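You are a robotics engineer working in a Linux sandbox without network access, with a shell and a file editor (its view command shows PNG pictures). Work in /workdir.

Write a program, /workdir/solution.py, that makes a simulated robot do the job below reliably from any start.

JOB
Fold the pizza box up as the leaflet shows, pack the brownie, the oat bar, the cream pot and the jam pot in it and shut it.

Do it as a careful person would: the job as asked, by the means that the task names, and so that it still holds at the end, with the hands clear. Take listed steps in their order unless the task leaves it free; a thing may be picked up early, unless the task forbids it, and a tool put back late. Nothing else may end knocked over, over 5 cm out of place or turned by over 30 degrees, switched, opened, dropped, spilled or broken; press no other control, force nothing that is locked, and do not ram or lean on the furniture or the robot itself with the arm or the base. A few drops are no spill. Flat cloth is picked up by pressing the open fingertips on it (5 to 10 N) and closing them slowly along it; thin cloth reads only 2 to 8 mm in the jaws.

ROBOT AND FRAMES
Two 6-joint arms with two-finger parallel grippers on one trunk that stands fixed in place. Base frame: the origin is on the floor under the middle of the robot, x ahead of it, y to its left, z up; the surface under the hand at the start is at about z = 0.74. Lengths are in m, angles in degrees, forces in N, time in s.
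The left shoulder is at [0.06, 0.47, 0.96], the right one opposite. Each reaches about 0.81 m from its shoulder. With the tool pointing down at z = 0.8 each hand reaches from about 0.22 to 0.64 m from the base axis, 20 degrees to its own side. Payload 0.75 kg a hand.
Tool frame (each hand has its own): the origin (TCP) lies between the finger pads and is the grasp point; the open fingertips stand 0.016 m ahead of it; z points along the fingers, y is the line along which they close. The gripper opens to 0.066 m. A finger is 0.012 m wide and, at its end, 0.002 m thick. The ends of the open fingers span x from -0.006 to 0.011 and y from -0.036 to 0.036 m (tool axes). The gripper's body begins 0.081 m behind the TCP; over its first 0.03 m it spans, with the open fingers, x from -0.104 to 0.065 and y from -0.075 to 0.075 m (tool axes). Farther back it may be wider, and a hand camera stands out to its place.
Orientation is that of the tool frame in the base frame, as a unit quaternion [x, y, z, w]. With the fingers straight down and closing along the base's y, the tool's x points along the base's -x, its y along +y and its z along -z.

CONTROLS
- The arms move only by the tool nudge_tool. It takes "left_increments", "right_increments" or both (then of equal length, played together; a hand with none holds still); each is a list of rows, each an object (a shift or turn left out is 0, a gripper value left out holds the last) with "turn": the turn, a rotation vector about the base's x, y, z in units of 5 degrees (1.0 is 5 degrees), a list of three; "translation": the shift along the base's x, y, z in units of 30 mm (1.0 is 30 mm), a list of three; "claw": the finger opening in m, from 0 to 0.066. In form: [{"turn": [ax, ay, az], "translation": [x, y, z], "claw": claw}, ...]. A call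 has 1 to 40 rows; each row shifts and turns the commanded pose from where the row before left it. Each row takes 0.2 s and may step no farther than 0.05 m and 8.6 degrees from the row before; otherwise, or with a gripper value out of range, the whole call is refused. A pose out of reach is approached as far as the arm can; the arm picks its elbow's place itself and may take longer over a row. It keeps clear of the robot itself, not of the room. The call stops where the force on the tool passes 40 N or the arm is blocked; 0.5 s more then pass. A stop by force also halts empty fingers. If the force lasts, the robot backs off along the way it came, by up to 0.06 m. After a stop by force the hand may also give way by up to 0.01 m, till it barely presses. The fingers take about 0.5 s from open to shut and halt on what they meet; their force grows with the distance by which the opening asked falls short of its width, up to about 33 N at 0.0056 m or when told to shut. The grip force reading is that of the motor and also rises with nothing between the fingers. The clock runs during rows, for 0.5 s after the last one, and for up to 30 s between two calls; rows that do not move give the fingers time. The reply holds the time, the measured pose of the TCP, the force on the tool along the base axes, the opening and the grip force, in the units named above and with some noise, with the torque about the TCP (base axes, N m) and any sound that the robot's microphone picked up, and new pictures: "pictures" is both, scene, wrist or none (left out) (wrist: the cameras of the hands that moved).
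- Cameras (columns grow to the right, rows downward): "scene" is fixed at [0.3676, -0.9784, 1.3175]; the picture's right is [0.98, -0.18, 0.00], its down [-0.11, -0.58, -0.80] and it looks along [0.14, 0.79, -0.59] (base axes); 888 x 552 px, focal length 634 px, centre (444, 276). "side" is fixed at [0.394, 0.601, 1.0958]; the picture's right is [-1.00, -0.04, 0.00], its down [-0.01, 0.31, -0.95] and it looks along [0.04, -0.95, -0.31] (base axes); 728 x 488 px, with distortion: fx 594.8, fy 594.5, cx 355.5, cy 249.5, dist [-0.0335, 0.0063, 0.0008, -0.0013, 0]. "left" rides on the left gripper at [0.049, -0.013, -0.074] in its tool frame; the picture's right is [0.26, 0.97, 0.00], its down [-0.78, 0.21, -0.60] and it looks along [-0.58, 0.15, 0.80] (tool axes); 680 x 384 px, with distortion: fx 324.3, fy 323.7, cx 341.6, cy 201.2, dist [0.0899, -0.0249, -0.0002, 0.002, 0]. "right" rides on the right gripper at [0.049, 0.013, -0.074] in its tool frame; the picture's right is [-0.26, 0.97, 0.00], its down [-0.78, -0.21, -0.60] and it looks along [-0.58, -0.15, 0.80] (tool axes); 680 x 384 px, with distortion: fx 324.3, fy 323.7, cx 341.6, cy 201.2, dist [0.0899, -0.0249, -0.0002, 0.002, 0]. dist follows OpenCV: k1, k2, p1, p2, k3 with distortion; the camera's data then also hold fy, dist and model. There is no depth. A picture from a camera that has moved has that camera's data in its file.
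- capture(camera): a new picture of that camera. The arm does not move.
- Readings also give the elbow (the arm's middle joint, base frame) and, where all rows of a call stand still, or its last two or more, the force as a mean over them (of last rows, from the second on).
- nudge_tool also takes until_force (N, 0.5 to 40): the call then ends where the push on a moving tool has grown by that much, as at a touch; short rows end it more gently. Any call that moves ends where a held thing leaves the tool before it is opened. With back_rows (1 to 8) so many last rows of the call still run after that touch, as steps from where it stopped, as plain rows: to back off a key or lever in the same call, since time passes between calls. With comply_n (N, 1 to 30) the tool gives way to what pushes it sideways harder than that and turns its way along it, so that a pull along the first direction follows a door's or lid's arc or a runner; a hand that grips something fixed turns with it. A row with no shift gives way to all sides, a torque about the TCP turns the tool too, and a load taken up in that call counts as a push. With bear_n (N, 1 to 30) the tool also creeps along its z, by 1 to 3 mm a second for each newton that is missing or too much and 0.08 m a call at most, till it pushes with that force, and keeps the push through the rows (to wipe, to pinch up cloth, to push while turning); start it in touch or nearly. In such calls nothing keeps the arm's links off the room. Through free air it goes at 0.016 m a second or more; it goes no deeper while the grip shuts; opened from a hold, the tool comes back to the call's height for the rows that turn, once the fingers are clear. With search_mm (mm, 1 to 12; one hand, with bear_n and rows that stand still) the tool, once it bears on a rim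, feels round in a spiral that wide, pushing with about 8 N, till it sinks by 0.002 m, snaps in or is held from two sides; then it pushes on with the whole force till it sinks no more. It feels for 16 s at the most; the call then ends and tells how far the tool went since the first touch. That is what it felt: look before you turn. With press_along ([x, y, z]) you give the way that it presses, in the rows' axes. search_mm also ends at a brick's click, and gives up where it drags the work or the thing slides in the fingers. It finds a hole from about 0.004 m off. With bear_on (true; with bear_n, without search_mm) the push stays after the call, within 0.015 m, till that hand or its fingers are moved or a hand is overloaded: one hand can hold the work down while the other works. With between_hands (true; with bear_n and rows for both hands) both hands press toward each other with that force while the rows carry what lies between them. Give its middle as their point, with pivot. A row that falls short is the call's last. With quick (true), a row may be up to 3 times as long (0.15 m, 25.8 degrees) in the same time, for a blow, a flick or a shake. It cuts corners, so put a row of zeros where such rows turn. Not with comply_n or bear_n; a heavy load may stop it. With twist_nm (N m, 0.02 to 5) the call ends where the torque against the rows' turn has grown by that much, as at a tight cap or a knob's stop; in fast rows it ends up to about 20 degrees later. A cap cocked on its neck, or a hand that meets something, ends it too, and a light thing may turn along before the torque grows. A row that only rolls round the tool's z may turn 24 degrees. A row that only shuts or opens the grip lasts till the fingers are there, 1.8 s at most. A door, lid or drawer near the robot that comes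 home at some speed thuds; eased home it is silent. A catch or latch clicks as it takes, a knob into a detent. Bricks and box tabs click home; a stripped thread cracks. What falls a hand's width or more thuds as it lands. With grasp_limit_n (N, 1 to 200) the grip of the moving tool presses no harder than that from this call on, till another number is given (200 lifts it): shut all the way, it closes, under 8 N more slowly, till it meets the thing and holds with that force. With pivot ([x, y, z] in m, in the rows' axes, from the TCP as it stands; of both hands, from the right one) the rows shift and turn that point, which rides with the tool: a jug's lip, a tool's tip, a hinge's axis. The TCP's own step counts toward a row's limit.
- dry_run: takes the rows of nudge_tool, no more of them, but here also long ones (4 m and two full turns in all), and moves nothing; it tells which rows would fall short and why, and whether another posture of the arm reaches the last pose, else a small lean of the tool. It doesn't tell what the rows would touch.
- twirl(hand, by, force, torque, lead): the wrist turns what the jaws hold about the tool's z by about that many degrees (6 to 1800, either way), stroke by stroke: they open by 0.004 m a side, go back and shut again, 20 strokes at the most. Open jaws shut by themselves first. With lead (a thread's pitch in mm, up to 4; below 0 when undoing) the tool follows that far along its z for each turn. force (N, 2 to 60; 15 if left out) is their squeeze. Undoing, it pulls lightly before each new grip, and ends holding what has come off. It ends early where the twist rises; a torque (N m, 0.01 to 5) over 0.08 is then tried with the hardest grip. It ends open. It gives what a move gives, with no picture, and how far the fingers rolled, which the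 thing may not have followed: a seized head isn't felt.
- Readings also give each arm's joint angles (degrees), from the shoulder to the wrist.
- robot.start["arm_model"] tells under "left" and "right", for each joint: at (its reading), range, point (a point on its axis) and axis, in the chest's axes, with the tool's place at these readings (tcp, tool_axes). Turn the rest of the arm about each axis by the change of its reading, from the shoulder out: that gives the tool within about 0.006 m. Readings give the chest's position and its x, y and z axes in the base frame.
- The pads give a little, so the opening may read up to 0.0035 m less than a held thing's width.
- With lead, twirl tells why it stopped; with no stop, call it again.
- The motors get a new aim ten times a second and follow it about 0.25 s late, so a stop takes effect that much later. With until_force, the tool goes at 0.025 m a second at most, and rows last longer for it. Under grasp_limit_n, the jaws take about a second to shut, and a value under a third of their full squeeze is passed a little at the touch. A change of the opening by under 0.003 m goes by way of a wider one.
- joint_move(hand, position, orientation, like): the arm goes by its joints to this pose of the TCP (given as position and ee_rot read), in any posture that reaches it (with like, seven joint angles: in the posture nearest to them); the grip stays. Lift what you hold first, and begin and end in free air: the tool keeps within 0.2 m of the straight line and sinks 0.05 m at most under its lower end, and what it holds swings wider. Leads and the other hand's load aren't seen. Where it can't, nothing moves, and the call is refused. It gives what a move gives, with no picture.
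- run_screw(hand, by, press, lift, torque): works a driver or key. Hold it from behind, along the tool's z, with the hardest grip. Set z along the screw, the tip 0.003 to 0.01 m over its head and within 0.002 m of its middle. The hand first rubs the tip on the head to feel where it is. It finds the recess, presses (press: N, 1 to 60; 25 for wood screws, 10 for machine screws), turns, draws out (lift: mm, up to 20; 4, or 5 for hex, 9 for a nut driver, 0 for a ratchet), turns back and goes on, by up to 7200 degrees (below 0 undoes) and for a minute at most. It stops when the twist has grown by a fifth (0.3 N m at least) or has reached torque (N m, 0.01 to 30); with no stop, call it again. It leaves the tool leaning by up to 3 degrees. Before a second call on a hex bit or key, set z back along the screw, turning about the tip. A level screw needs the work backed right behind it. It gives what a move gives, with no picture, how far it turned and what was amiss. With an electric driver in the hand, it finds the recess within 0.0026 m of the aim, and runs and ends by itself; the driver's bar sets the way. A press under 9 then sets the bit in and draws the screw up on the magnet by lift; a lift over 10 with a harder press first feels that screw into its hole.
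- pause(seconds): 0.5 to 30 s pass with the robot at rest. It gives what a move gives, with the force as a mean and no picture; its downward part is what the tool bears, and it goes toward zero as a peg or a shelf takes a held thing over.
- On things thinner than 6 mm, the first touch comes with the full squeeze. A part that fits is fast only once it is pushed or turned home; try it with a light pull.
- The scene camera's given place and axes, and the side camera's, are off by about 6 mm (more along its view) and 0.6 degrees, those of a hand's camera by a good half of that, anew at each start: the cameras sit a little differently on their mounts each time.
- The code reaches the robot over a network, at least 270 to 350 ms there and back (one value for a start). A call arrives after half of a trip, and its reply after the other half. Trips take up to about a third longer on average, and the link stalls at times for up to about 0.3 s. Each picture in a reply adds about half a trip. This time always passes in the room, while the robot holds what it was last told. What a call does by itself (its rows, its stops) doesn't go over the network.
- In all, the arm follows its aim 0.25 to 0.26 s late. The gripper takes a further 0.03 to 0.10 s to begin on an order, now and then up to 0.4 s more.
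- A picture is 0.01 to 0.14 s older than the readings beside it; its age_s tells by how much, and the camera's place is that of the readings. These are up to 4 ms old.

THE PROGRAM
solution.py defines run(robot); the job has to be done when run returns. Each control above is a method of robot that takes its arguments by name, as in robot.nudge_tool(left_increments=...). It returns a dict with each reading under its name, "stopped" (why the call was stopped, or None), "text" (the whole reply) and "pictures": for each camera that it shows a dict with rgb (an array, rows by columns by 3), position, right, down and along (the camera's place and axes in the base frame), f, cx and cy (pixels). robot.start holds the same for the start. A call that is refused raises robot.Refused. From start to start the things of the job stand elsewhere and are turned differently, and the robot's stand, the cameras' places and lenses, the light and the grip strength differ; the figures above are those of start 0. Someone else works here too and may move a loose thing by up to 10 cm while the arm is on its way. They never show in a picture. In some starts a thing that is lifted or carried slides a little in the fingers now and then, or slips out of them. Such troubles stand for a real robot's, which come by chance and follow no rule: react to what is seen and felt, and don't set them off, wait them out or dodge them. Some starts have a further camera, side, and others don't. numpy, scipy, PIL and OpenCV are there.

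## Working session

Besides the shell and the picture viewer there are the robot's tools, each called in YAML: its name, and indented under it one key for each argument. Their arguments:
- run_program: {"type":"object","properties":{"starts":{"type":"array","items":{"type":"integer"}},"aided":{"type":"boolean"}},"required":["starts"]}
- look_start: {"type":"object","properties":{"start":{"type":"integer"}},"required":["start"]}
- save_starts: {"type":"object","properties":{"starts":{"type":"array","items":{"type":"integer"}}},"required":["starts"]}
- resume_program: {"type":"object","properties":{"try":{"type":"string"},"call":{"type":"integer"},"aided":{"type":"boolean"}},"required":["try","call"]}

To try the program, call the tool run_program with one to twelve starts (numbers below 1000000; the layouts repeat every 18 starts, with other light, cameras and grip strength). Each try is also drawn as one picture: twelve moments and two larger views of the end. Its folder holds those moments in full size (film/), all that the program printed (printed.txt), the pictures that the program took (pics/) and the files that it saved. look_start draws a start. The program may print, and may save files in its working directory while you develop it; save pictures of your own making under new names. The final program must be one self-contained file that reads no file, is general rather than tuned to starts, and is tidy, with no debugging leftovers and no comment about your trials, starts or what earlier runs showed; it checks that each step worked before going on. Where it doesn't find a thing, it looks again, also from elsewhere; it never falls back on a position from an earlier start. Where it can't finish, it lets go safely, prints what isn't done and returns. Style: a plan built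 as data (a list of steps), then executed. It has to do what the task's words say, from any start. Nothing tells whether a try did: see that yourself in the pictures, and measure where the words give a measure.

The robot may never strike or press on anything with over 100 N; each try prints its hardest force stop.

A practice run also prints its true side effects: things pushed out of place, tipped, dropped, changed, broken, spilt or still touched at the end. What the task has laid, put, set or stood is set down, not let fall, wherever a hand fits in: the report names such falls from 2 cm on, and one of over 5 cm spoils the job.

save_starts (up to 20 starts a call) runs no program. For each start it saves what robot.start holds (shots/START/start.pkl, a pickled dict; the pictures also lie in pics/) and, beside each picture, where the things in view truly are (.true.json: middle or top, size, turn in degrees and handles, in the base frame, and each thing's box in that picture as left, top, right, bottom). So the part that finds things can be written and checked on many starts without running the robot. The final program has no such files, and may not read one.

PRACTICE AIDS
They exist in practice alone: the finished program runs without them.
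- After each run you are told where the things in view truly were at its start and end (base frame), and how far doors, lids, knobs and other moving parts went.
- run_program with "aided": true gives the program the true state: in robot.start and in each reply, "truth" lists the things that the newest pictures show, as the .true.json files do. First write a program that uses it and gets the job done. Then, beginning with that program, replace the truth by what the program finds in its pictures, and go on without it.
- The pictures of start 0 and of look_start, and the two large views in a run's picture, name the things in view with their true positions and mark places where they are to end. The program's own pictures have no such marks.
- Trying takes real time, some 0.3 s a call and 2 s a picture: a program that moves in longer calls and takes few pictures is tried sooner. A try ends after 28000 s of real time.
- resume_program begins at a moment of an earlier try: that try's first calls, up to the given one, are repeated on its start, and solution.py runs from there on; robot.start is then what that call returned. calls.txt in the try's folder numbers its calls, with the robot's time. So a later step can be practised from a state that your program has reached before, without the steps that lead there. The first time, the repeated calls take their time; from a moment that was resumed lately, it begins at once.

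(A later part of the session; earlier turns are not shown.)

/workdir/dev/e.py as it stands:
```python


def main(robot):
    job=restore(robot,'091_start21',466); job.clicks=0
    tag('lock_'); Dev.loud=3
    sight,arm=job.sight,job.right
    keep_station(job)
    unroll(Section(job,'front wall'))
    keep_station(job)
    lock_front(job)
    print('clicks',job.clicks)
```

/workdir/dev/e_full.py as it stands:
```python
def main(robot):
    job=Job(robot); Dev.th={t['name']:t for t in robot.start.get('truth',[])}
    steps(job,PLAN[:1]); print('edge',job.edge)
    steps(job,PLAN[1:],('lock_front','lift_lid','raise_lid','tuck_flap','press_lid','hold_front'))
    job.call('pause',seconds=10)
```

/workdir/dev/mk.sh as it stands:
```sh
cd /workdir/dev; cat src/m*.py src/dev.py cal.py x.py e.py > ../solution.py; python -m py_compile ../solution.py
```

```bash
cd /workdir/dev; cat src/m5_fold.py
```

```text
FRONT = 'front wall', 'wall top', 'inner wall'
SIDES = 'right side', 'left side'
# For each flap: its length from the crease, where along the crease the hand takes it, and how far the hand may lean.
FLAPS = {'right side': (43.3, 0, 42), 'left side': (43.3, 0, 42), 'wall top': (47.7, 0, 42), 'front wall': (44.6, 0, 42),
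         'right lid wing': (35.8, 236, 39), 'left lid wing': (35.8, -236, 39), 'lid flap': (33.4, 0, 39)}


def wrench(force, lever, torque=0):
    return np.r_[force, np.cross(lever, force) + torque]


def in_steps(openings):
    """These openings, ending at the last one, with no change of under 3 mm."""
    steps = [openings[-1]]
    for opening in openings[-2::-1]:
        steps.append(opening if opening - steps[-1] > 3.2 else steps[-1])
    return steps[::-1]


class Section:
    """A cut across a crease, for the right hand to work in: u runs outward from the crease, v up from the table.
    The inner fingertip is the pin that holds the card down; the hand's lean is toward it."""

    def __init__(self, job, name):
        self.job, self.arm, self.name = job, job.right, name
        self.length, self.along, self.most = FLAPS[name]
        self.side = self.arm.easier(self.trial)

    def trial(self, side):
        self.side = side
        return [self.pose((-10, 4), lean, 50) for lean in (0, self.most)]

    @property
    def frame(self):
        panel = PANELS[self.name]
        R = np.array([panel.out, np.cross(Z, panel.out), Z]).T
        return self.job.sight.box @ Pose(panel.crease * [1, 1, 0] + self.along * R[:, 1], R)

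    def pose(self, pin, lean, opening):
        R = turn(-Y, lean)
        return self.frame @ Pose(vec(pin[0], 0, pin[1]) + R[:, 0] * opening / 2, R @ down(90 * self.side))

    def astride(self, angle, radius):
        """The pose with the fingers either side of the flap, reaching to that radius."""
        R = turn(-Y, angle - 90)
        return self.frame @ Pose(2.5 * Z + R[:, 2] * radius, R @ down(90 * self.side))

    def push(self, pose, at, press, inward=0, moment=0):
        frame = self.frame
        return wrench(frame.R @ vec(-inward, 0, -press), frame([at[0], 0, at[1]]) - pose.p, -moment * frame.R[:, 1])

    def tips(self):
        """Where the inner and the outer fingertip are."""
        now = self.frame.inv() @ self.arm.pose
        half = now.R[:, 1] * np.sign(now.R[0, 1]) * self.arm.width / 2
        return (now.p - half)[::2], (now.p + half)[::2]

    def outer_face(self, angle, radius):
        c, s = np.cos(np.radians(angle)), np.sin(np.radians(angle))
        return np.multiply.outer(radius, [c, s]) + CARD / 2 * vec(s, 1 - c)

    def opening(self, angle, inside, lean):
        """The opening at which the outer finger touches the flap."""
        c, s = np.cos(np.radians(lean)), np.sin(np.radians(lean))
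        points = self.outer_face(angle, np.linspace(0, self.length, 60)) - [-inside, CARD]
        depth = points @ [-s, c]
        return (points @ [c, s] - 0.087 * depth)[depth >= min(0, depth.max())].max()

    def descend(self, pose, wide=0):
        out = wide * self.frame.R[:, 0]
        self.arm.move(pose + (62 + 1.6 * wide) * Z + out, pose + 30 * Z + out, pose + 13 * Z, step=15)
        self.arm.settle(pose + 6 * Z, tries=2)
        self.arm.move(pose + 0.5 * Z, step=4, free=False)

    def bear(self, pin, lean, opening, press, inward=0, at=None, **options):
        pose = self.pose(pin, lean, opening)
        return self.arm.move(pose, push=self.push(pose, at or pin, press, inward), free=False, **options)


def prise(cut, inside):
    """Get the outer fingertip below the edge of a flap that lies flat: lift the edge a little by friction, let go,
    and use the gap that the crease leaves. Returns the pin's place and the lean with both fingertips down."""
    arm, pin = cut.arm, (-inside, CARD)
    cut.descend(cut.pose((-inside, 5), -4.3, OPEN))
    cut.bear((-inside, 5), -4.3, OPEN, 16, at=(OPEN - inside, 0), wait=2)
    table = cut.tips()[1][1]
    cut.bear(pin, -0.7, OPEN, 22, wait=1)
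    card = cut.tips()[0][1]
    pin, opening = (-inside, card), inside + cut.length - 2.5
    level = -np.degrees((card - table) / opening)
    cut.bear(pin, level, OPEN, 24, wait=2)
    cut.bear(pin, level, opening, 24, claw=opening - 14, wait=5, grasp_limit_n=8)
    opening = arm.width
    wide = min(OPEN, opening + 4)
    cut.bear(pin, level + 3.2 * cut.length / opening, opening, 24)
    cut.bear(pin, level + 3.2 * cut.length / opening, wide, 24, claw=wide, wait=2)
    cut.bear(pin, level, wide, 24, wait=1)
    return pin, level, opening


def bite(cut, inside, start, end):
    """Fold a flap from one angle to another with one hand: the pin holds the card, the outer finger takes
    the flap's edge, and the hand leans and shuts so as to follow it."""
    job, arm = cut.job, cut.arm
    most = min(cut.most, np.degrees(np.arcsin(min(1, 23 / inside))))
    while most > 15 and arm.solve(cut.pose((-inside - 8, 0), most, 20))[1] > 1:
        most -= 2
    press, inward = (24, 5) if start < 45 else (21, 3)
    if start == 0 and cut.name != 'front wall':
        pin, level, opening = prise(cut, inside)
    else:
        pin, level, opening = (-inside, 3.4), -2 if start < 12 else -0.5, cut.opening(start, inside, 0) - 1
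        cut.descend(cut.pose(pin, level, OPEN), 9 if start < 30 and cut.name == 'front wall' else 0)
        cut.bear(pin, level, OPEN, press, wait=2)
    if start < 25:
        cut.bear(pin, level, opening, press, inward, claw=opening - 13, wait=3, grasp_limit_n=11)
        if start < 12 and cut.name != 'front wall':
            inside = arm.width + 2 - cut.length
    angles = np.linspace(start, end, int((end - start) / 5) + 2)[1:]
    rising = np.minimum(most, level + 0.96 * cut.length / (cut.length + min(inside, 18)) * (angles - start))
    flat = [np.degrees(np.arctan2(*(cut.outer_face(angle, cut.length - 11) - pin)[::-1])) for angle in angles]
    leans = np.where(angles > 135, np.minimum(rising, flat), rising)
    openings = np.array([cut.opening(angle, inside, lean) - 1 for angle, lean in zip(angles, leans)])
    short = np.maximum(np.interp(rising, [8, 25], [7, 0.5 if start >= 12 else 7]), np.interp(angles, [90, 115, 150, 165], [0, 2.5, 2.5, 0]))
    claws = np.array(in_steps([arm.claw, *(openings - short)])[1:])
    for part, grip in ((rising <= 10, 10), ((rising > 10) & (rising <= 24), 7), ((rising > 24) & (rising < most), 4), (rising >= most, 7)):
        if part.any():
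            path, lean = [cut.pose(pin, *stage) for stage in zip(leans[part], openings[part])], leans[part][-1]
            reply = arm.move(*path, claw=claws[part], push=cut.push(path[-1], pin, press, inward, 100 + 3 * lean), free=False, grasp_limit_n=grip, wait=2 * part[-1])
            if reply['stopped']:
                break
    else:
        job.call('pause', seconds=8 if end > 90 else 2)
    if lean < most and end > 135:
        lean = most
        arm.move(cut.pose(pin, lean, arm.width), push=cut.push(arm.goal, pin, press), free=False, spin=4)
    wide = min(OPEN, max(arm.width + 12, cut.opening(0.62 * (end - 13.5), inside, lean) + 8))
    openings = np.linspace(arm.width, wide, max(2, int((wide - arm.width) / 5)) + 1)[1:]
    path = [arm.goal] * 3 + [cut.pose(pin, lean, opening) for opening in openings]
    arm.move(*path, claw=[arm.claw] * 3 + [*openings], push=cut.push(arm.goal, pin, 13), free=False, grasp_limit_n=5)
    arm.move(arm.goal, arm.goal + 3 * Z, arm.goal + 45 * turn(-cut.frame.R[:, 1], lean / 2) @ Z, cut.pose((-25, 85), 0, OPEN), claw=[wide] * 3 + [OPEN], grasp_limit_n=200)


def see_bent(job, name, start, end, others):
    """See where a crease has come to rest after being bent from start to end; others are the ranges of creases that moved with it."""
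    rest = max(start, 0.62 * (end - 13.5) + 3)
    job.sight.doubt(folds={name: (rest, 1)})
    job.look({name: (start - 6, rest + 17), **others}, 10)
    if start > 0 and job.sight.angles[name] < start - 2:
        job.look({name: (-2, start + 6)}, 2)


def fold(job, name, least, most):
    """Fold a flap, over to most at the farthest, till it stays at least so far up by itself."""
    sight = job.sight
    for attempt in range(10):
        if sight.angles[name] >= least - 2 * max(0, attempt - 4):
            return
        if name == 'front wall' and sight.angles[name] < 12:
            fold(job, 'wall top', 50, 113)
        keep_station(job)
        cut = Section(job, name)
        job.hover(lambda: cut.pose((-25, 85), 0, OPEN))
        start = sight.angles[name] * (sight.angles[name] > 9)
        u, v = cut.outer_face(start, cut.length)
        inside = 4.5 if name == 'front wall' and start < 12 else min(22 if start < 12 else 46, 60.5 - u + 0.087 * v)
        rolled = start + 42 * (1 + min(inside, 18) / cut.length) + 4
        end = min(most, rolled if rolled < 80 else 130 if inside < 30 else 180)
        bite(cut, inside, start, end)
        if name in SIDES and end > 100:
            sight.doubt(folds={ear: (-9, 4) for ear in NAMES if PANELS[ear].parent == name})
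        if name == 'wall top':
            sight.doubt(folds={'inner wall': (2, 2)})
        see_bent(job, name, start, end, {'wall top': (0, 72), **dict.fromkeys(SIDES, (70, 90))} if name == 'front wall' else {})
    raise Trouble(f'the {name} does not stay up')


def swing_ear(job, name, start, end):
    """Turn an ear about its upright crease: the pin stands where the ear is to go, and the outer finger brings it there."""
    sight, arm = job.sight, job.right
    inward, back = -X * (1 if 'right' in name else -1), Y * (1 if 'front' in name else -1)
    hinge = -86.5 * inward - 88 * back
    top = hinge - 40 * np.cos(np.radians(sight.angles[PANELS[name].parent])) * inward

    def way(angle):
        return np.sin(np.radians(angle)) * inward - np.cos(np.radians(angle)) * back

    tilt, radius, beyond = (30, 42, 7) if end > 135 else (0, 36, 10)
    pin = hinge + radius * way(end + beyond) + (4 + tilt / 15) * Z
    angles, grips = np.linspace(start, end, 15), []
    for angle in angles:
        face = way(angle - 90)
        touch = top + (hinge - top) * min(1, max(0, (angle - 70) / 67)) + (radius - 6 + 6 * max(0, angle) / end) * way(angle) + 1.5 * face + pin * Z
        touch = touch + face * (12 - tilt / 5) * abs(np.cross(unit(touch - pin), face)[2]) * min(1, (end - angle) / 30)
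        span = np.linalg.norm(touch - pin)
        grips.append((unit(touch - pin), np.clip(span - 3.5 * min(1, span / 20), 3, OPEN)))
    ways, claws = [grip[0] for grip in grips], np.array(in_steps([grip[1] for grip in grips]))
    first = unit(ways[0] + 0.25 * (claws[0] > 50 and not tilt) * way(start - 90))

    def pose(line, opening, side):
        R = turn(np.cross(line, Z), 4) @ turn(line, tilt * np.cross(back, inward)[2])
        return sight.box @ Pose(pin + R @ line * opening / 2, R @ down(np.degrees(np.arctan2(line[1], line[0])) + 90 * side))

    def press(at):
        return wrench(-12 * Z, sight.box(pin) - at.p)

    side = arm.easier(lambda s: [pose(ways[i], claws[i], s) for i in (0, 7, 14)])
    job.hover(lambda: pose(first, OPEN, side) + 75 * Z)
    landing = pose(first, OPEN, side)
    arm.move(landing + 60 * Z, landing + 13 * Z, step=15)
    arm.settle(landing + 6 * Z, tries=2)
    arm.move(landing + 0.5 * Z, step=4, free=False)
    arm.move(landing, wait=2, push=press(landing), free=False)
    path = [pose(line, opening, side) for line, opening in zip(ways, claws)]
    arm.move(*path, claw=claws, push=press(path[-1]), free=False, wait=1, spin=5)
    job.call('pause', seconds=6 if end > 100 else 1)
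    last = max(1, np.sum(angles < 0.62 * end - 12) - 1)
    arm.move(*path[last:-1][::-1], claw=claws[last:-1][::-1], push=press(path[last]), free=False, wait=1)
    arm.move(arm.goal + 3 * Z, push=np.zeros(6), free=False)
    arm.move(arm.goal + 65 * Z, arm.goal + 75 * Z, claw=[arm.claw, OPEN], step=15)


def fold_ear(job, name, least, most):
    """Turn an ear in, over to most at the farthest, till it stays at least so far in by itself."""
    wall = PANELS[name].parent
    for _ in range(5):
        start = job.sight.angles[name]
        if start >= least:
            return
        keep_station(job)
        end = 78 if start < 12 else 130 if start < 62 else most
        swing_ear(job, name, min(start, -22) if start < 12 else start - 6, end)
        see_bent(job, name, start, end, {wall: np.clip(job.sight.angles[wall] + vec(-10, 9), 70, 91)})
    raise Trouble(f'the {name} does not stay in')


def set_station(job, x, y, yaw, within=28):
    """Choose where the box is to lie for the next creases to be in good reach; x counts from the table's edge."""
    job.station = vec(max(job.edge + x, 400), y, yaw, within)
    keep_station(job)


def make_room(job):
    """If the right side lies too near the robot or the table's edge for the hand, fold up the left side and draw the box away by that."""
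    if job.sight.box([136, 0, 0])[0] < max(job.edge - 10, 240):
        fold(job, 'left side', 70, 156)
        set_station(job, 165, -275, 175)


def keep_station(job):
    """Slide the box by a side to its station, if it has strayed."""
    sight, arm = job.sight, job.right
    side = 'right side' if sight.angles['right side'] > 60 else 'left side'
    if job.station is None:
        return
    target = Pose([*job.station[:2], sight.box.p[2]], turn(Z, job.station[2]))
    for _ in range(4):
        if np.linalg.norm(target.p[:2] - sight.box.p[:2]) < job.station[3] and abs(wrap(sight['box'][3] - job.station[2])) < job.station[3] / 3.5:
            return
        cut = Section(job, side)
        job.hover(lambda: cut.astride(90, 95))
        hold = cut.astride(sight.angles[side], 25)
        arm.move(hold + 40 * Z, hold, claw=30, step=10)
        arm.settle(hold)
        arm.move(arm.goal, claw=0, wait=3, free=False)
        arm.move(target @ sight.box.inv() @ hold, step=8, spin=3, free=False, wait=2)
        arm.move(arm.goal, claw=30, wait=3, free=False)
        sight.x[sight.index['box'][[0, 1, 3]]] = job.station[:3]
        arm.move(arm.goal + 40 * Z, cut.astride(90, 95), claw=[30, OPEN])
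        job.look({side: sight.angles[side] + vec(-8, 8)}, 12)
    raise Trouble('the box does not slide along')


def straighten(job, name):
    """Set a side wall upright again after its ears have pushed it out."""
    sight, arm = job.sight, job.right
    if sight.angles[name] >= 85:
        return
    cut = Section(job, name)
    job.hover(lambda: cut.astride(90, 95))
    hold = cut.astride(sight.angles[name], 25)
    arm.move(hold + 40 * Z, hold, claw=30, step=10)
    arm.move(arm.goal, claw=0, wait=3, free=False)
    arm.move(cut.astride(96, 24), spin=3, free=False, wait=3)
    arm.move(cut.astride(89, 25), cut.astride(89, 25), claw=[0, 30], spin=3, wait=3, free=False)
    arm.move(arm.goal + 40 * Z, cut.astride(90, 95), claw=[30, OPEN])
    job.look({name: (74, 96)})


def on_hook(wall, top, inner, radius):
    """A point on the inner wall's outer face, in the front wall's section."""
    return vec(0, CARD / 2) + 43.1 * polar(wall) + 7 * polar(wall + top) + radius * polar(wall + top + inner) + CARD / 2 * polar(wall + top + inner - 90)


def roll_over(cut):
    """Bring the inner wall over the ears with the inner finger, till the outer one can come down behind the front wall."""
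    job, arm, opening = cut.job, cut.arm, 58
    start = wall, top, inner = [job.sight.angles[name] for name in FRONT]

    def behind(angles, clear=0):
        way = sum(angles)
        lean = np.interp(way, [150, 178, 189], [30, 0, -12])
        return cut.pose(on_hook(*angles, 40.7) - 9 * polar(max(way, 150)) + 2 * polar(lean) + clear * polar(60), lean, opening)

    job.hover(lambda: behind(start, 30), claw=opening)
    arm.move(behind(start, 30), behind(start, 8), step=12, claw=opening)
    arm.settle(behind(start, 4))
    for angles in [(wall + 1, top + 12, 9), (62, top + 16, 10), (70, 80, 11), (80, 80, 13), (88, 82, 15), (91, 82, 16)]:
        if sum(angles) > sum(start):
            arm.move(behind(angles), step=4, wait=1)
    arm.move(cut.pose((-37, 41), -12, 51), cut.pose((-38, 40), -12, 44), claw=[51, 44], step=3, wait=1)


def roll_down(cut):
    """With the outer finger behind the front wall, lead the inner wall down past the ears in a light pinch."""
    press = 5
    for height, lean, opening in [(34, -9, 39), (26, -5, 34), (17, 0, 28), (5, 7, 26)]:
        for _ in range(5):
            cut.bear((2 - opening, height), lean, opening, press, claw=0, grasp_limit_n=6, step=3, wait=1)
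            high = cut.tips()[0][1] - height
            press = np.clip(press + 0.7 * high, 0, 26)
            if high < 3:
                break


def pinch_home(cut):
    """Pinch the two walls together, rocking the hand till the inner one has scraped over the floor."""
    arm = cut.arm
    for lean, press, outward in [(7, -2, 0), (7, -2, 0), (18, -2, 0), (6, -2, 0), (18, -2, 0), (6, -2, 0), (-14, 10, 0), (-14, 22, 12), (-14, 22, 18), (7, -2, 0)]:
        pin = 2 - arm.width, max(6, -np.sin(np.radians(lean)) * arm.width)
        cut.bear(pin, lean, arm.width - 1, press, -outward, (2, 0) if lean < 0 else pin, claw=0, grasp_limit_n=200, spin=3, wait=4)
        if arm.width < 13 or arm.width > 31 and lean < 10:
            break


def seat_tabs(cut):
    """Ease the pinch, so that the tabs can sink into their slots; stroke the two walls downward till both have clicked."""
    job, arm = cut.job, cut.arm
    for stroke in range(4):
        middle = np.mean(cut.tips(), 0)[0]
        cut.bear((middle - 4.5, 6), 0, 9, 14, grasp_limit_n=6, step=3, wait=6)
        arm.move(cut.pose((middle - 9, 7), 0, 18), claw=18, push=np.zeros(6), free=False, wait=4)
        if job.clicks >= 2 or stroke == 3:
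            return
        arm.move(cut.pose((middle - 9, 27), 0, 18), step=6)
        arm.move(arm.goal, claw=0, free=False, wait=5, grasp_limit_n=12 + 6 * stroke)
        cut.bear((middle - 4.5, 14), 0, 9, 16 + 5 * stroke, step=3, wait=2)


def let_walls_go(cut):
    arm = cut.arm
    arm.move(arm.goal, claw=min(OPEN, arm.width + 11), wait=3, free=False, grasp_limit_n=200)
    arm.move(arm.goal + 75 * Z, cut.pose((-25, 105), 0, OPEN), claw=[arm.claw, OPEN], step=12)


def see_hook(job, top, inner):
    """See how the unlocked front walls stand, thought to be about so far bent."""
    job.sight.doubt(folds={'front wall': (50, 1), 'wall top': (top, 1), 'inner wall': (inner, 1), 'right front ear': (84, 2), 'left front ear': (84, 2)})
    job.look({'front wall': (5, 75), 'wall top': (5, 75), 'inner wall': (-2, 70)}, 12)


def unroll(cut):
    """Open out walls that have sprung back into a hook, by pinching them from within and without."""
    job, arm = cut.job, cut.arm
    job.hover(lambda: cut.pose((-22, 105), 0, OPEN))
    arm.move(cut.pose((-22, 80), 0, OPEN), cut.pose((-22, 20), 0, OPEN), step=12)
    arm.move(cut.pose((-12, 20), 8, 25), claw=25, free=False, wait=3)
    arm.move(cut.pose((-1.5, 28), 0, 3), claw=0, free=False, step=5, wait=3)
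    job.call('pause', seconds=10)
    arm.move(cut.pose((-12, 28), 0, 50), claw=50, free=False, step=4, wait=2)
    let_walls_go(cut)
    see_hook(job, 20, 28)


def lock_front(job):
    """Roll the front wall over the ears and lock its tabs in the floor. Left unlocked, it would lean out over the table."""
    sight = job.sight
    for _ in range(5):
        for side in SIDES:
            straighten(job, side)
        cut, job.clicks = Section(job, 'front wall'), 0
        roll_over(cut)
        roll_down(cut)
        pinch_home(cut)
        if 6 < cut.arm.width < 16:
            seat_tabs(cut)
        let_walls_go(cut)
        sight.doubt(folds={'front wall': (89.5, 0.5), 'wall top': (81, 1), 'inner wall': (99, 1), 'right front ear': (88, 2), 'left front ear': (88, 2)})
        job.look(dict.fromkeys(SIDES, (80, 94)), 12)
        leaning = folded({**sight.angles, 'front wall': 55})['front wall'](np.mgrid[-70:71:7, -133:-120:3, 0:1].reshape(3, -1).T)
        if card_share(job, job.picture('right'), leaning) < 0.4:
            return
        see_hook(job, 55, 25)
        keep_station(job)
        fold(job, 'front wall', 40, 93)
        if sight.angles['wall top'] + sight.angles['inner wall'] > 70:
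            unroll(Section(job, 'front wall'))
        keep_station(job)
    raise Trouble('the tabs do not stay in their slots')
```

```bash
cd /workdir/dev; cat src/m6_lid.py src/m7_a_snack.py src/m7_pack.py
```

```text
def lid_pose(rise):
    """The lid's pose in the box frame, with its plane so far up from lying open: first the back wall turns, then the lid on it."""
    return folded({**dict.fromkeys(NAMES, 0), 'back wall': min(rise, 90), 'lid': max(0, rise - 90)})['lid']


def poke(job, y, z, opening=0):
    """The pose with the left hand's lower fingertip here, coming down from in front of the box."""
    return job.sight.box @ Pose(vec(10, y, z) + opening / 8 ** 0.5 * (Y + Z), turn(X, 45) @ down(0))


def face_front(job):
    """Bring the left hand in front of the box, and see where the box lies from there."""
    job.left.travel(poke(job, -130, 110), claw=OPEN)
    job.sight.doubt(2, 0.5)
    job.sight.update(job.picture('left'))


def hold_front(job):
    """Press on the front wall with the left hand, to keep the box down and in its place."""
    arm = job.left
    job.right.park()
    calibrate(job, arm)
    face_front(job)
    arm.move(poke(job, -101, 74), poke(job, -82.4, 53), claw=0, step=10)
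    arm.settle(poke(job, -82.4, 51))
    arm.move(poke(job, -82.4, 44.6), push=wrench(-13 * Z, 0 * Z), wait=2, free=False)
    job.sight.doubt(folds={'wall top': (90, 3), 'inner wall': (89, 3)})


def let_go(job):
    arm = job.left
    arm.move(arm.goal + 4 * Z, push=np.zeros(6), free=False, wait=1)
    arm.move(arm.goal + 20 * Z, poke(job, -150, 130), step=15)
    arm.park()


def lift_lid(job):
    """Lift the lid by its left wing, far enough for it to stay clear of the table."""
    sight, arm = job.sight, job.right

    def grip(rise):
        return sight.box @ Pose(lid_pose(rise)(vec(-80, 255, 20)), turn(X, min(0.4 * rise, 25)) @ down(-90))

    for _ in range(3):
        start = max(0, sight.angles['back wall'])
        job.hover(lambda: grip(start) + 80 * Z)
        arm.move(grip(start) + 35 * Z, grip(start), claw=30, step=12)
        arm.settle(grip(start))
        arm.move(arm.goal, claw=0, wait=5, free=False, grasp_limit_n=10)
        arm.move(*map(grip, np.arange(start + 3, 73, 3)), free=False, wait=10)
        arm.move(*map(grip, range(69, 29, -3)), free=False, wait=2)
        arm.move(arm.goal, claw=30, wait=3, free=False, grasp_limit_n=200)
        arm.move(arm.goal + 60 * Z, arm.goal + 100 * Z, claw=[30, OPEN])
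        sight.doubt(folds={'lid': (0, 4), 'left lid wing': (92, 4)})
        job.look({'back wall': (0, 50)}, 3)
        if sight.angles['back wall'] + sight.angles['lid'] > 12:
            return
    raise Trouble('the lid does not come up')


def behind_lid(job, rise, out=0):
    """The pose with the right fingertips on the lid's outside, near its far edge."""
    tilt = np.interp(rise, [90, 160], [45, 25])
    corner = 4.8 * abs(np.sin(np.radians(180 - rise - tilt)))
    return job.sight.box @ Pose(lid_pose(rise)(vec(0, np.interp(rise, [120, 160], [285, 255]) + out, -corner)), turn(X, -tilt) @ down(-90))


def push_lid(job, start, end, **options):
    job.right.move(*(behind_lid(job, rise) for rise in np.linspace(start, end, int(abs(end - start) / 3) + 2)[1:]), **options)


def swing_lid(job, end, **options):
    """Get behind the lid with the right hand and push it over."""
    start = np.clip(job.sight.angles['back wall'] + job.sight.angles['lid'] - 16, 8, 90)
    job.right.travel(behind_lid(job, start, 65), claw=44, height=1020)
    job.right.move(behind_lid(job, start), step=15)
    push_lid(job, start, end, **options)


def raise_lid(job):
    """Fold the back wall up against the ears, and let the lid come back to where it stands open by itself."""
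    swing_lid(job, 125, wait=10)
    push_lid(job, 125, 50)
    job.right.move(behind_lid(job, 50, 70))
    job.sight.doubt(folds={'back wall': (40, 1), 'lid': (12, 4), 'right back ear': (88, 3), 'left back ear': (88, 3)})
    job.overlook()
    job.look({'back wall': (20, 70)}, 3)


def tuck_flap(job):
    """Bring the lid down with the right hand and take it over with the left, one fingertip on the lid and one on its flap.
    Then, with the right hand standing behind the box as a stop, lead the flap down behind the front wall."""
    sight, right, left, opening = job.sight, job.right, job.left, 24

    def stop(back, z):
        return sight.box @ Pose([0, 105.4 + back, z], turn(X, -3) @ down(-90))

    for _ in range(3):
        face_front(job)
        left.move(poke(job, -126, 70), poke(job, -106, 33), poke(job, -97.5, 27), claw=0, step=12)
        left.settle(poke(job, -95.4, 27))
        swing_lid(job, 160)
        right.settle(behind_lid(job, 160))
        left.move(poke(job, -119, 44), poke(job, -129, 79), poke(job, -115, 105, opening), poke(job, -95, 97, opening), claw=[0, 0, opening, opening], step=12)
        left.settle(poke(job, -92, 95, opening))
        left.move(poke(job, -83, 87, opening), step=4)
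        left.settle(poke(job, -83, 87, opening), tries=2)
        right.move(right.goal + 25 * Z, stop(30, 95), stop(20, 25), stop(16, 6), step=20)
        right.settle(stop(0, 4))
        right.move(stop(0, 0), push=wrench(-18 * Z, 0 * Z), free=False, wait=2)
        for y, z in [(-80, 78), (-78, 68), (-78, 58), (-79, 49.5), (-86, 49.5)]:
            left.move(poke(job, y, z, opening), step=5)
            left.settle(poke(job, y, z, opening))
        right.move(right.goal + 3 * Z, push=np.zeros(6), free=False)
        right.move(stop(15, 20), stop(70, 50), stop(90, 130))
        if card_share(job, job.picture('left'), lid_pose(173)(np.mgrid[-70:71:7, 150:300:7, 0:1].reshape(3, -1).T)) > 0.7:
            return
        left.move(poke(job, -100, 62, opening), poke(job, -150, 130))
        sight.doubt(folds={'lid': (44, 5)})
        job.look_down({'back wall': (30, 80)}, 20)
    raise Trouble('the flap does not go in')


def press_lid(job):
    """Press the lid home, take both hands away and see that it stays shut."""
    sight, right, left = job.sight, job.right, job.left
    for _ in range(3):
        right.travel(behind_lid(job, 160) + 20 * Z, claw=44)
        right.move(behind_lid(job, 168), step=15)
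        push_lid(job, 168, 178)
        right.settle(behind_lid(job, 178))
        if left.claw < OPEN:
            left.move(poke(job, -100, 62, 24), poke(job, -135, 100, 24), poke(job, -150, 130), claw=[24, 24, OPEN], step=15)
            left.park()
        push_lid(job, 178, 181)
        right.settle(behind_lid(job, 181))
        right.move(right.goal + 10 * Z, right.goal + 60 * Z, step=10)
        sight.doubt(folds={'back wall': (87.5, 1.5), 'lid': (92, 1), 'lid flap': (87, 3)})
        job.look_down({'lid': (40, 94)}, 6)
        if sight.angles['back wall'] + sight.angles['lid'] > 174:
            right.park()
            return
    raise Trouble('the lid does not stay shut')


def dark_brown(light, red, yellow):
    return ramp(light, -0.3, -0.6) * ramp(yellow, 0, -0.12) * np.interp(cv2.blur(red - 0.7 * yellow, (3, 3)), [0, 0.07, 0.3, 0.4], [0, 1, 1, 0])


def orange(light, red, yellow):
    return ramp(cv2.morphologyEx(yellow, cv2.MORPH_CLOSE, np.ones((7, 7))), 0.09, 0.2) * ramp(red, -0.08, 0)


def bright_red(light, red, yellow):
    return cv2.morphologyEx(ramp(red - 0.7 * yellow, 0.22, 0.42), cv2.MORPH_CLOSE, np.ones((9, 9)))


def printed_white(light, red, yellow):
    ground = cv2.morphologyEx(light, cv2.MORPH_CLOSE, np.ones((7, 7)))
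    white = ramp(cv2.dilate(yellow, np.ones((5, 5))), -0.08, -0.2) * ramp(red - 0.7 * yellow, 0.2, 0.1) * ramp(ground, -0.5, -0.25)
    bluer = cv2.medianBlur(np.uint8(np.clip(128 + 80 * (red + yellow), 0, 255)), 13) / 80 - 1.6 - (red + yellow)
    return np.minimum(1, 12 * cv2.blur(np.float32(white * ramp(ground - light, 0.03, 0.12) * ramp(bluer, 0.02, 0.08)), (13, 13)))


class Snack:
    """A thing to pack: its size and colour, the turn that leaves it looking the same, and its spot in the box (x, y, azimuth)."""

    def __init__(self, name, size, colour, symmetry, spot):
        self.name, self.size, self.colour, self.symmetry, self.spot = name, vec(*size), colour, symmetry, spot
        self.round, self.pose = symmetry < 90, None

    def rim(self, yaw):
        if self.round:
            return self.size[0] / 2 * polar(np.arange(0, 360, 10)).T
        return (np.array([(1, 1), (-1, 1), (-1, -1), (1, -1)]) * self.size[:2] / 2) @ turn(Z, yaw)[:2, :2].T

    def stencils(self, yaw, foot):
        """Weights for the colour in and round its outline, and for the edges along its top, with its foot seen so far off."""
        def filled(points):
            mask = np.zeros((131, 131), np.uint8)
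            cv2.fillConvexPoly(mask, cv2.convexHull(np.int32(np.round(16 * (points + 65)))), 255, cv2.LINE_AA, 4)
            return np.float32(mask) / 255

        top = filled(self.rim(yaw))
        body = top if self.round else filled(np.vstack([self.rim(yaw), self.rim(yaw) + foot]))
        ring = cv2.dilate(body, np.ones((17, 17))) - body
        slope = slope_of(cv2.GaussianBlur(top, (0, 0), 0.8))
        return body / body.sum() - 0.7 * ring / ring.sum(), slope ** 2 / np.sum(np.abs(slope) ** 2)


def snacks():
    return {snack.name: snack for snack in [
        Snack('brownie', (52, 52, 24), dark_brown, 90, (-27, 41, 90)), Snack('oat bar', (75, 40, 20), orange, 180, (-30, -33, 90)),
        Snack('jam pot', (45, 45, 21), bright_red, 30, (32, -42, 90)), Snack('cream pot', (45, 45, 21), printed_white, 30, (42, 29, 0))]}


def slope_of(level):
    return (cv2.Sobel(level, cv2.CV_32F, 1, 0) + 1j * cv2.Sobel(level, cv2.CV_32F, 0, 1)) / 8


def match(sight, picture, snack, near, span, turns):
    """The score and the pose of the best fit of a snack standing within span of a pose, in a view laid out from above at 1 mm a pixel."""
    eye, centre = sight.eye(picture), near.p + snack.size[2] * Z
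    ys, xs = np.mgrid[-span - 65:span + 66, -span - 65:span + 66]
    pixels = picture.project(eye.inv()(centre + np.dstack([xs, ys, 0 * xs])))
    seen = np.float32(picture.shows(pixels))
    shades = cv2.split(cv2.remap(against_wood(picture.rgb), np.float32(pixels), None, cv2.INTER_LINEAR))
    colour = snack.colour(*shades) * seen
    slopes = [weight * slope_of(shade) for weight, shade in zip((1, 2, 2), shades)]
    edges = seen * sum(slope ** 2 for slope in slopes) / (sum(np.abs(slope) ** 2 for slope in slopes) + 0.02 ** 2)
    foot = (eye.p - centre)[:2] * snack.size[2] / (eye.p - near.p)[2]
    fits = []
    for yaw in rotvec(near.R)[2] + (vec(0) if snack.round else turns):
        area, rim = snack.stencils(yaw, foot)
        inside, along, across = (cv2.matchTemplate(np.float32(a), np.float32(b), cv2.TM_CCORR) for a, b in ((colour, area), (edges.real, rim.real), (edges.imag, rim.imag)))
        _, best, _, (u, v) = cv2.minMaxLoc(np.maximum(inside, 0) * (0.5 + np.maximum(along + across, 0)))
        fits.append((best, u - span, v - span, yaw))
    best, x, y, yaw = max(fits)
    return best, Pose(near.p + [x, y, 0], turn(Z, yaw))


def spot(sight, picture, snack, near, span):
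    """How well, and where, a picture shows a snack standing within span of a pose."""
    sight.mask_fingers(picture)
    _, pose = match(sight, picture, snack, near, span, np.arange(0, snack.symmetry, 15) - snack.symmetry / 2)
    return match(sight, picture, snack, pose, 12, np.arange(-12, 13, 2))


TRAY = 5
LIKELY, SURE = 0.35, 0.55


def grip_at(place, azimuth, tilt):
    """The pose that holds a snack standing at this place, with the hand leaning toward its camera's side."""
    return Pose(place + 7 * Z, turn(Z, azimuth) @ turn(Y, tilt) @ down(0))


def backed_off(grip):
    """The pose from which a hand's camera has what it is to grip in full view."""
    return grip @ Pose(-75 * Z)


def in_box(job, snack):
    return np.abs(job.sight.box.inv()(snack.pose.p)[:2]).max() < 70


def opening_for(job, snack):
    return min(OPEN, snack.size[1] + 10) if in_box(job, snack) else OPEN


def room(job, snack, grip):
    """How far the open fingers would stay from the other snacks and from the box's walls."""
    def fingers(height):
        return grip([(0, side * (opening_for(job, snack) / 2 + 2 + 0.5 * height), -height) for side in (1, -1)])

    beyond = np.abs(job.sight.box.inv()(fingers(36))[:, :2]).max(1) - 88
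    gaps = [(np.abs(other.pose.inv()(fingers(15))) - other.size / 2)[:, :2].max(1) for other in job.snacks.values() if other.pose and other is not snack]
    return np.min([-beyond if in_box(job, snack) else beyond, *gaps])


def choose_grips(job, arm, snack, place, azimuths, tilts):
    """The most upright poses in which an arm can take a snack and set it down at a place."""
    def strain(pose):
        return abs(arm.solve(pose)[0][5])

    for tilt in tilts:
        takes = [grip_at(snack.pose.p, rotvec(snack.pose.R)[2] + change, tilt) for change in range(0, 360, snack.symmetry)]
        leaves = [grip_at(place, azimuth, tilt) for azimuth in azimuths]
        takes, leaves = ([pose for pose in poses if all(map(arm.reaches, (pose, pose + 60 * Z, backed_off(pose))))] for poses in (takes, leaves))
        if takes and leaves:
            return min(takes, key=lambda pose: strain(pose) - 15 * min(8, room(job, snack, pose))), min(leaves, key=strain)
    return None


def relay(job):
    """A place on the table that both hands reach."""
    return vec(max(job.edge + 45, 320), -56, job.sight.box.p[2])


def next_move(job, snack):
    """The arm that takes a snack on, its two poses and how high it carries: the right into the box, or either to the relay."""
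    box = job.sight.box
    grips = choose_grips(job, job.right, snack, box([*snack.spot[:2], CARD]), job.sight['box'][3] + snack.spot[2] + vec(0, 180), (0, 10))
    if grips:
        return job.right, *grips, 65
    for tilt in (0, 10, 20, 30, 40, 50):
        for arm, azimuths in ((job.left, (120, 90, 150)), (job.right, (240, 270, 210))):
            grips = choose_grips(job, arm, snack, relay(job), azimuths, [tilt])
            if grips:
                return arm, *grips, 45
    raise Trouble(f'the {snack.name} is out of reach')


def search(job, snack):
    """Look for a snack from high up: over its last place, then all over the table. Notes the others that come into plain view."""
    sight, left, right = job.sight, job.left, job.right
    views = [(left, (360, 240)), (left, (360, 120)), (left, (440, 240)), (left, (480, 160)), (right, relay(job)[:2]), (right, sight.box.p[:2]),
             (left, (280, 200)), (left, (480, 280)), (left, (280, 120)), (left, (440, 120)), (left, (540, 0))]
    if snack.pose:
        views.insert(0, (left if snack.pose.p[1] > -20 else right, snack.pose.p[:2]))
    snack.pose, best = None, LIKELY
    for arm, place in views:
        point = vec(*place, sight.box.p[2] + TRAY)
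        way = arm.chain.points[0] - point
        job.clear_way(arm)
        arm.travel(arm.facing(point, down(np.degrees(np.arctan2(way[1], way[0]))), 350, ABOVE_TIPS), claw=OPEN, height=950 * (arm is right))
        picture = job.picture(arm.name)
        for other in job.snacks.values():
            if other is snack or not other.pose:
                score, pose = spot(sight, picture, other, Pose(point), 260)
                if other is snack and score > best:
                    snack.pose, best = pose, score
                elif score > SURE:
                    other.pose = pose
        if best > SURE:
            break
    if not snack.pose:
        raise Trouble(f'the {snack.name} is not to be seen')


def see(job, arm, snack):
    """Look for a snack about its last place from where a hand is. False if it had to be looked for from elsewhere."""
    score, pose = spot(job.sight, job.picture(arm.name), snack, snack.pose, 100)
    if score > LIKELY:
        snack.pose = pose
    else:
        search(job, snack)
    return score > LIKELY


def carry(job, arm, snack, take, leave, clear):
    """Pick a snack up and set it down; give up as soon as it is not in the fingers."""
    def held():
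        return snack.size[1] - 14 < arm.width < snack.size[1] + 5

    height = job.sight.box.p[2] + clear
    arm.move(take + 45 * Z, take + 30 * Z, claw=opening_for(job, snack), step=15)
    arm.settle(take + 30 * Z)
    arm.move(take, step=8)
    arm.settle(take, tries=2)
    arm.move(arm.goal, claw=0, free=False, wait=6, grasp_limit_n=4)
    over, floor = Pose([*leave.p[:2], height], leave.R), leave.p[2] - 7
    for stage in [lambda: arm.move(Pose([*take.p[:2], height], take.R), step=12), lambda: arm.travel(over, height=0), lambda: arm.settle(over, 2),
                  lambda: arm.move(leave + 10 * Z, step=10), lambda: arm.settle(leave + 8 * Z, tries=2),
                  lambda: arm.move(leave, step=3, wait=1), lambda: arm.settle(leave, tries=1)]:
        if not held():
            floor = job.sight.box.p[2] + TRAY
            break
        stage()
    snack.pose = Pose([*arm.pose.p[:2], floor], leave.R @ take.R.T @ snack.pose.R)
    arm.move(arm.goal, claw=min(OPEN, snack.size[1] + 9), free=False, wait=4, grasp_limit_n=200)
    arm.move(arm.goal + 35 * Z, backed_off(arm.goal), claw=[arm.claw, OPEN], step=15)


def packed(job, snack):
    """Whether a snack lies in its spot in the box, or elsewhere in it where the fingers do not get round it."""
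    if not in_box(job, snack):
        return False
    astray = np.linalg.norm(job.sight.box.inv()(snack.pose.p)[:2] - snack.spot[:2])
    return astray < 16 or room(job, snack, next_move(job, snack)[1]) < 0


def pack(job, name):
    """Put a snack in its spot in the box."""
    snack = job.snacks[name]
    if not snack.pose:
        search(job, snack)
    for _ in range(10):
        if packed(job, snack):
            return
        if next_move(job, snack)[0] is job.right:
            job.look_down()
        arm, take, leave, clear = next_move(job, snack)
        job.clear_way(arm)
        arm.travel(backed_off(take), claw=OPEN, height=880)
        before = snack.pose
        if see(job, arm, snack):
            change = before.inv() @ snack.pose
            if np.linalg.norm(change.p) < 20 and np.linalg.norm(rotvec(change.R)) < 15:
                carry(job, arm, snack, snack.pose @ before.inv() @ take, leave, clear)
                see(job, arm, snack)
    raise Trouble(f'the {name} does not get into the box')


def check_packing(job):
    """See that all the snacks are in the box, and pack again any that is not."""
    for name, snack in job.snacks.items():
        job.look_down()
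        see(job, job.right, snack)
        pack(job, name)
```

```bash
cd /workdir/dev; cat src/dev.py; cat cal.py | head -30
```

```text
import pickle, time, os, traceback
np.set_printoptions(precision=1, suppress=True, linewidth=220)
SH={'right side':'RS','left side':'LS','right front ear':'RFE','left front ear':'LFE','right back ear':'RBE','left back ear':'LBE','front wall':'FW','wall top':'WT','inner wall':'IW','back wall':'BW','right lid wing':'RW','left lid wing':'LW','lid flap':'LF'}
class Dev:
    log=[]; n=0; states={}; th={}; new={}; job=None; tag=''; loud=False; cut=None; show=(); split=0
Dev.say=print; Dev.last=['','']
def print(*a):
    t=' '.join(map(str,a)); Dev.last.append(t); open('dev.txt','a').write(t+'\n')
def _call(self, control, **kw):
    rep=Dev.call0(self,control,**kw); Dev.n+=1; Dev.job=self
    keep={k:v for k,v in rep.items() if k!='pictures'}
    if rep.get('pictures'): keep['pictures']={c:{**d,'rgb':cv2.imencode('.jpg',np.asarray(d['rgb']),[1,96,cv2.IMWRITE_JPEG_SAMPLING_FACTOR,cv2.IMWRITE_JPEG_SAMPLING_FACTOR_444])[1]} for c,d in rep['pictures'].items()}
    Dev.log.append((Dev.tag,keep,(control,kw,(self.sight.x.copy(),self.sight.P.copy()) if rep.get('pictures') else None),Dev.n))
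    Dev.new={t['name']:t for t in rep.get('truth',[])} if rep.get('pictures') else {}; Dev.th.update(Dev.new)
    return rep
Dev.call0=Cell.call; Cell.call=_call
def truth(name): return Dev.th.get('pizza box '+name,{}).get('now',np.nan)
def _send(self,rows,free,**kw):
    loud=Dev.loud==3 or (Dev.loud and not free and (Dev.loud==2 or 'grasp_limit_n' in kw))
    if loud and Dev.split and len(rows)>Dev.split:
        for i in range(0,len(rows),Dev.split):
            rep=_send(self,rows[i:i+Dev.split],free,**kw)
            if rep['stopped']: break
        return rep
    if loud: kw.setdefault('pictures','wrist')
    goal=self.goal; rep=Dev.send0(self,rows,free,**kw)
    extra=' | '.join(l for l in rep['text'].split('\n') if not l.startswith(('left','right','clock','chest','stopped','stops so','picture','truth')) and l.strip())[:150]
    if 'out of reach' in rep['text']: print('  SHORT',Dev.n,Dev.tag,[v for k,v in rep.items() if 'out of reach' in k])
    if loud or rep["stopped"] or 'sound' in rep['text']:
        if Dev.cut and self.name=='right':
            a,b=Dev.cut.tips(); where=f"in{a} out{b} F={(self.reading('wrist_force')@Dev.cut.frame.R).round()} slid={self.job.sight.box.inv()(np.array(Dev.th['pizza box']['centre'])*1000)@PANELS[Dev.cut.name].out:.0f} q4={self.q[3]:.0f},{self.q[4]:.0f}"
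        else:
            B=self.job.sight.box; now=self.pose; where=f"p={B.inv()(now.p)} d={(now.p-goal.p)@B.R} dr={rotvec(now.R@goal.R.T)@B.R} F={(self.reading('wrist_force')@B.R).round()}"
        print(Dev.n,Dev.tag,self.name[0],where,f"w={self.width:.1f} g={self.reading('finger_force'):.0f}",(rep['stopped'] or '')[:80],extra,(' '.join(f'{SH.get(n,n)}={truth(n)}' for n in Dev.show) if Dev.show else tstr()) if rep.get('pictures') else '')
    return rep
Dev.send0=Arm.send; Arm.send=_send
def _sec(self,job,name):
    Dev.sec0(self,job,name); Dev.cut=self
Dev.sec0=Section.__init__; Section.__init__=_sec
def _look(self,ranges=None,shift=6):
    t=time.process_time(); n=Dev.n; Dev.look0(self,ranges,shift); S=self.sight
    b=Dev.th.get('pizza box'); err=f"box={S['box'][[0,1,3]].round()}"+(f" e={S['box'][:2]-np.array(b['centre'][:2])*1000}" if b else '')
    bad=' '.join(f'{SH.get(k,k)}={S.angles[k]:.0f}/{truth(k):.0f}' for k in NAMES if k in (ranges or {}) or abs(S.angles[k]-truth(k))>4)
    if ranges or Dev.n>n+2 or bad: print('  see',Dev.n,Dev.tag,'RETRY'*(Dev.n>n+2),bad,err,'t=%.0f'%self.reply['clock'])
    mark(self,None)
Dev.look0=Job.look; Job.look=_look
def _spot(sight,picture,snack,near,span):
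    score,pose=Dev.spot0(sight,picture,snack,near,span); t=Dev.th.get(snack.name); e=''
    if t and score>.2:
        c=1000*np.array(t['centre']); e=f"e={(pose.p-c)[:2]} eyaw={(rotvec(pose.R)[2]-t['yaw']+snack.symmetry/2)%snack.symmetry-snack.symmetry/2:.0f} z={c[2]:.0f} tilt={t['tilt']} inbox={sight.box.inv()(pose.p)[:2].round()}"
    print('  spot',Dev.n,Dev.tag,picture.camera[0],snack.name,span,'%.2f'%score,pose.p.round(),e); return score,pose
Dev.spot0=spot; spot=_spot
def _carry(job,arm,snack,take,leave,clear):
    print('  carry',Dev.n,arm.name,snack.name,'tilt %.0f'%np.degrees(np.arccos(-take.R[2,2])),'room %.0f'%room(job,snack,take),'t=%.0f'%job.reply['clock']); Dev.carry0(job,arm,snack,take,leave,clear)
Dev.carry0=carry; carry=_carry
def _share(job,picture,points):
    v=Dev.share0(job,picture,points); print('  share',Dev.n,Dev.tag,'%.2f'%v,tstr()); return v
Dev.share0=card_share; card_share=_share
def tstr():
    out=' '.join(f"{SH.get(n[10:],n[10:])}={t['now']:.0f}" for n,t in sorted(Dev.th.items()) if 'now' in t and abs(t['now'])>.5)
    if 'pizza box' in Dev.th:
        b=Dev.th['pizza box']; out+=f" box={np.array(b['centre'])*1000} {b['yaw']} tilt={b['tilt']}"
    return out
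def tag(t): Dev.tag=t
def snap(job,cam='scene'): return job.picture(cam)
def mark(job,name=''):
    S=job.sight
    Dev.states[Dev.n]=dict(x=S.x.copy(),P=S.P.copy(),reply={k:v for k,v in job.reply.items() if k!='pictures'},th=dict(Dev.th),
        extra={k:v for k,v in vars(job).items() if k not in('robot','reply','sight','left','right','snacks') and not callable(v)},
        snacks={k:v.pose and (v.pose.p,v.pose.R) for k,v in job.snacks.items()},
        arms={a.name:dict(slack=a.slack,claw=a.claw,q_goal=a.q_goal,load=a.load,goal=(a.goal.p,a.goal.R),aim=(a.aim.p,a.aim.R)) for a in(job.left,job.right)})
    if name is not None: print('MARK',Dev.n,name,'t=%.0f'%job.reply['clock'])
def restore(robot,run,n):
    import glob
    d=[f for f in sorted(glob.glob(f'/workdir/runs/{run}*/states.pkl'))][0]; Dev.states=pickle.load(open(d,'rb')); st=Dev.states[n]; Dev.states={k:v for k,v in Dev.states.items() if k<=n}
    class R:
        start={**st['reply'],**robot.start}
        def __getattr__(s,k): return getattr(robot,k)
    job=Job(R()); job.sight.x,job.sight.P=st['x'],st['P']; Dev.n=n; Dev.th=st['th']; vars(job).update(st['extra']); job.snacks=snacks()
    for k,v in st.get('snacks',{}).items(): job.snacks[k].pose=v and Pose(*v)
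    for a in(job.left,job.right):
        v=dict(st['arms'][a.name]); v['claw_sent']=v['claw']; v['goal']=Pose(*v['goal']); v['aim']=Pose(*v['aim']); vars(a).update(v)
    return job
def steps(job,plan,loud=()):
    for f,*args in plan:
        Dev.loud=3*(f.__name__ in loud)
        tag(' '.join([f.__name__[:5]]+[SH.get(a,a) for a in args[:1] if isinstance(a,str)])); Dev.cut=None; f(job,*args); mark(job,Dev.tag)
def run(robot):
    try: main(robot)
    except Trouble as e: print('TROUBLE',Dev.n,Dev.tag,e)
    except Exception: print('CRASH',Dev.n,Dev.tag,traceback.format_exc()[-900:])
    finally:
        snap(Dev.job)
        print('END',tstr()); os.rename('dev.txt','dev.log') if os.path.exists('dev.txt') else 0; Dev.say(Dev.last[-2][:250],Dev.last[-1][:200],sep='\n')
        Dev.log.append(('start',dict(robot.start),None,-1))
        pickle.dump(Dev.log,open('log.pkl','wb')); pickle.dump(Dev.states,open('states.pkl','wb'))
```

```bash
cd /workdir/dev; cp e_full.py e.py; sh mk.sh; cp -r src old/src_097
```

```text
(no output)
```

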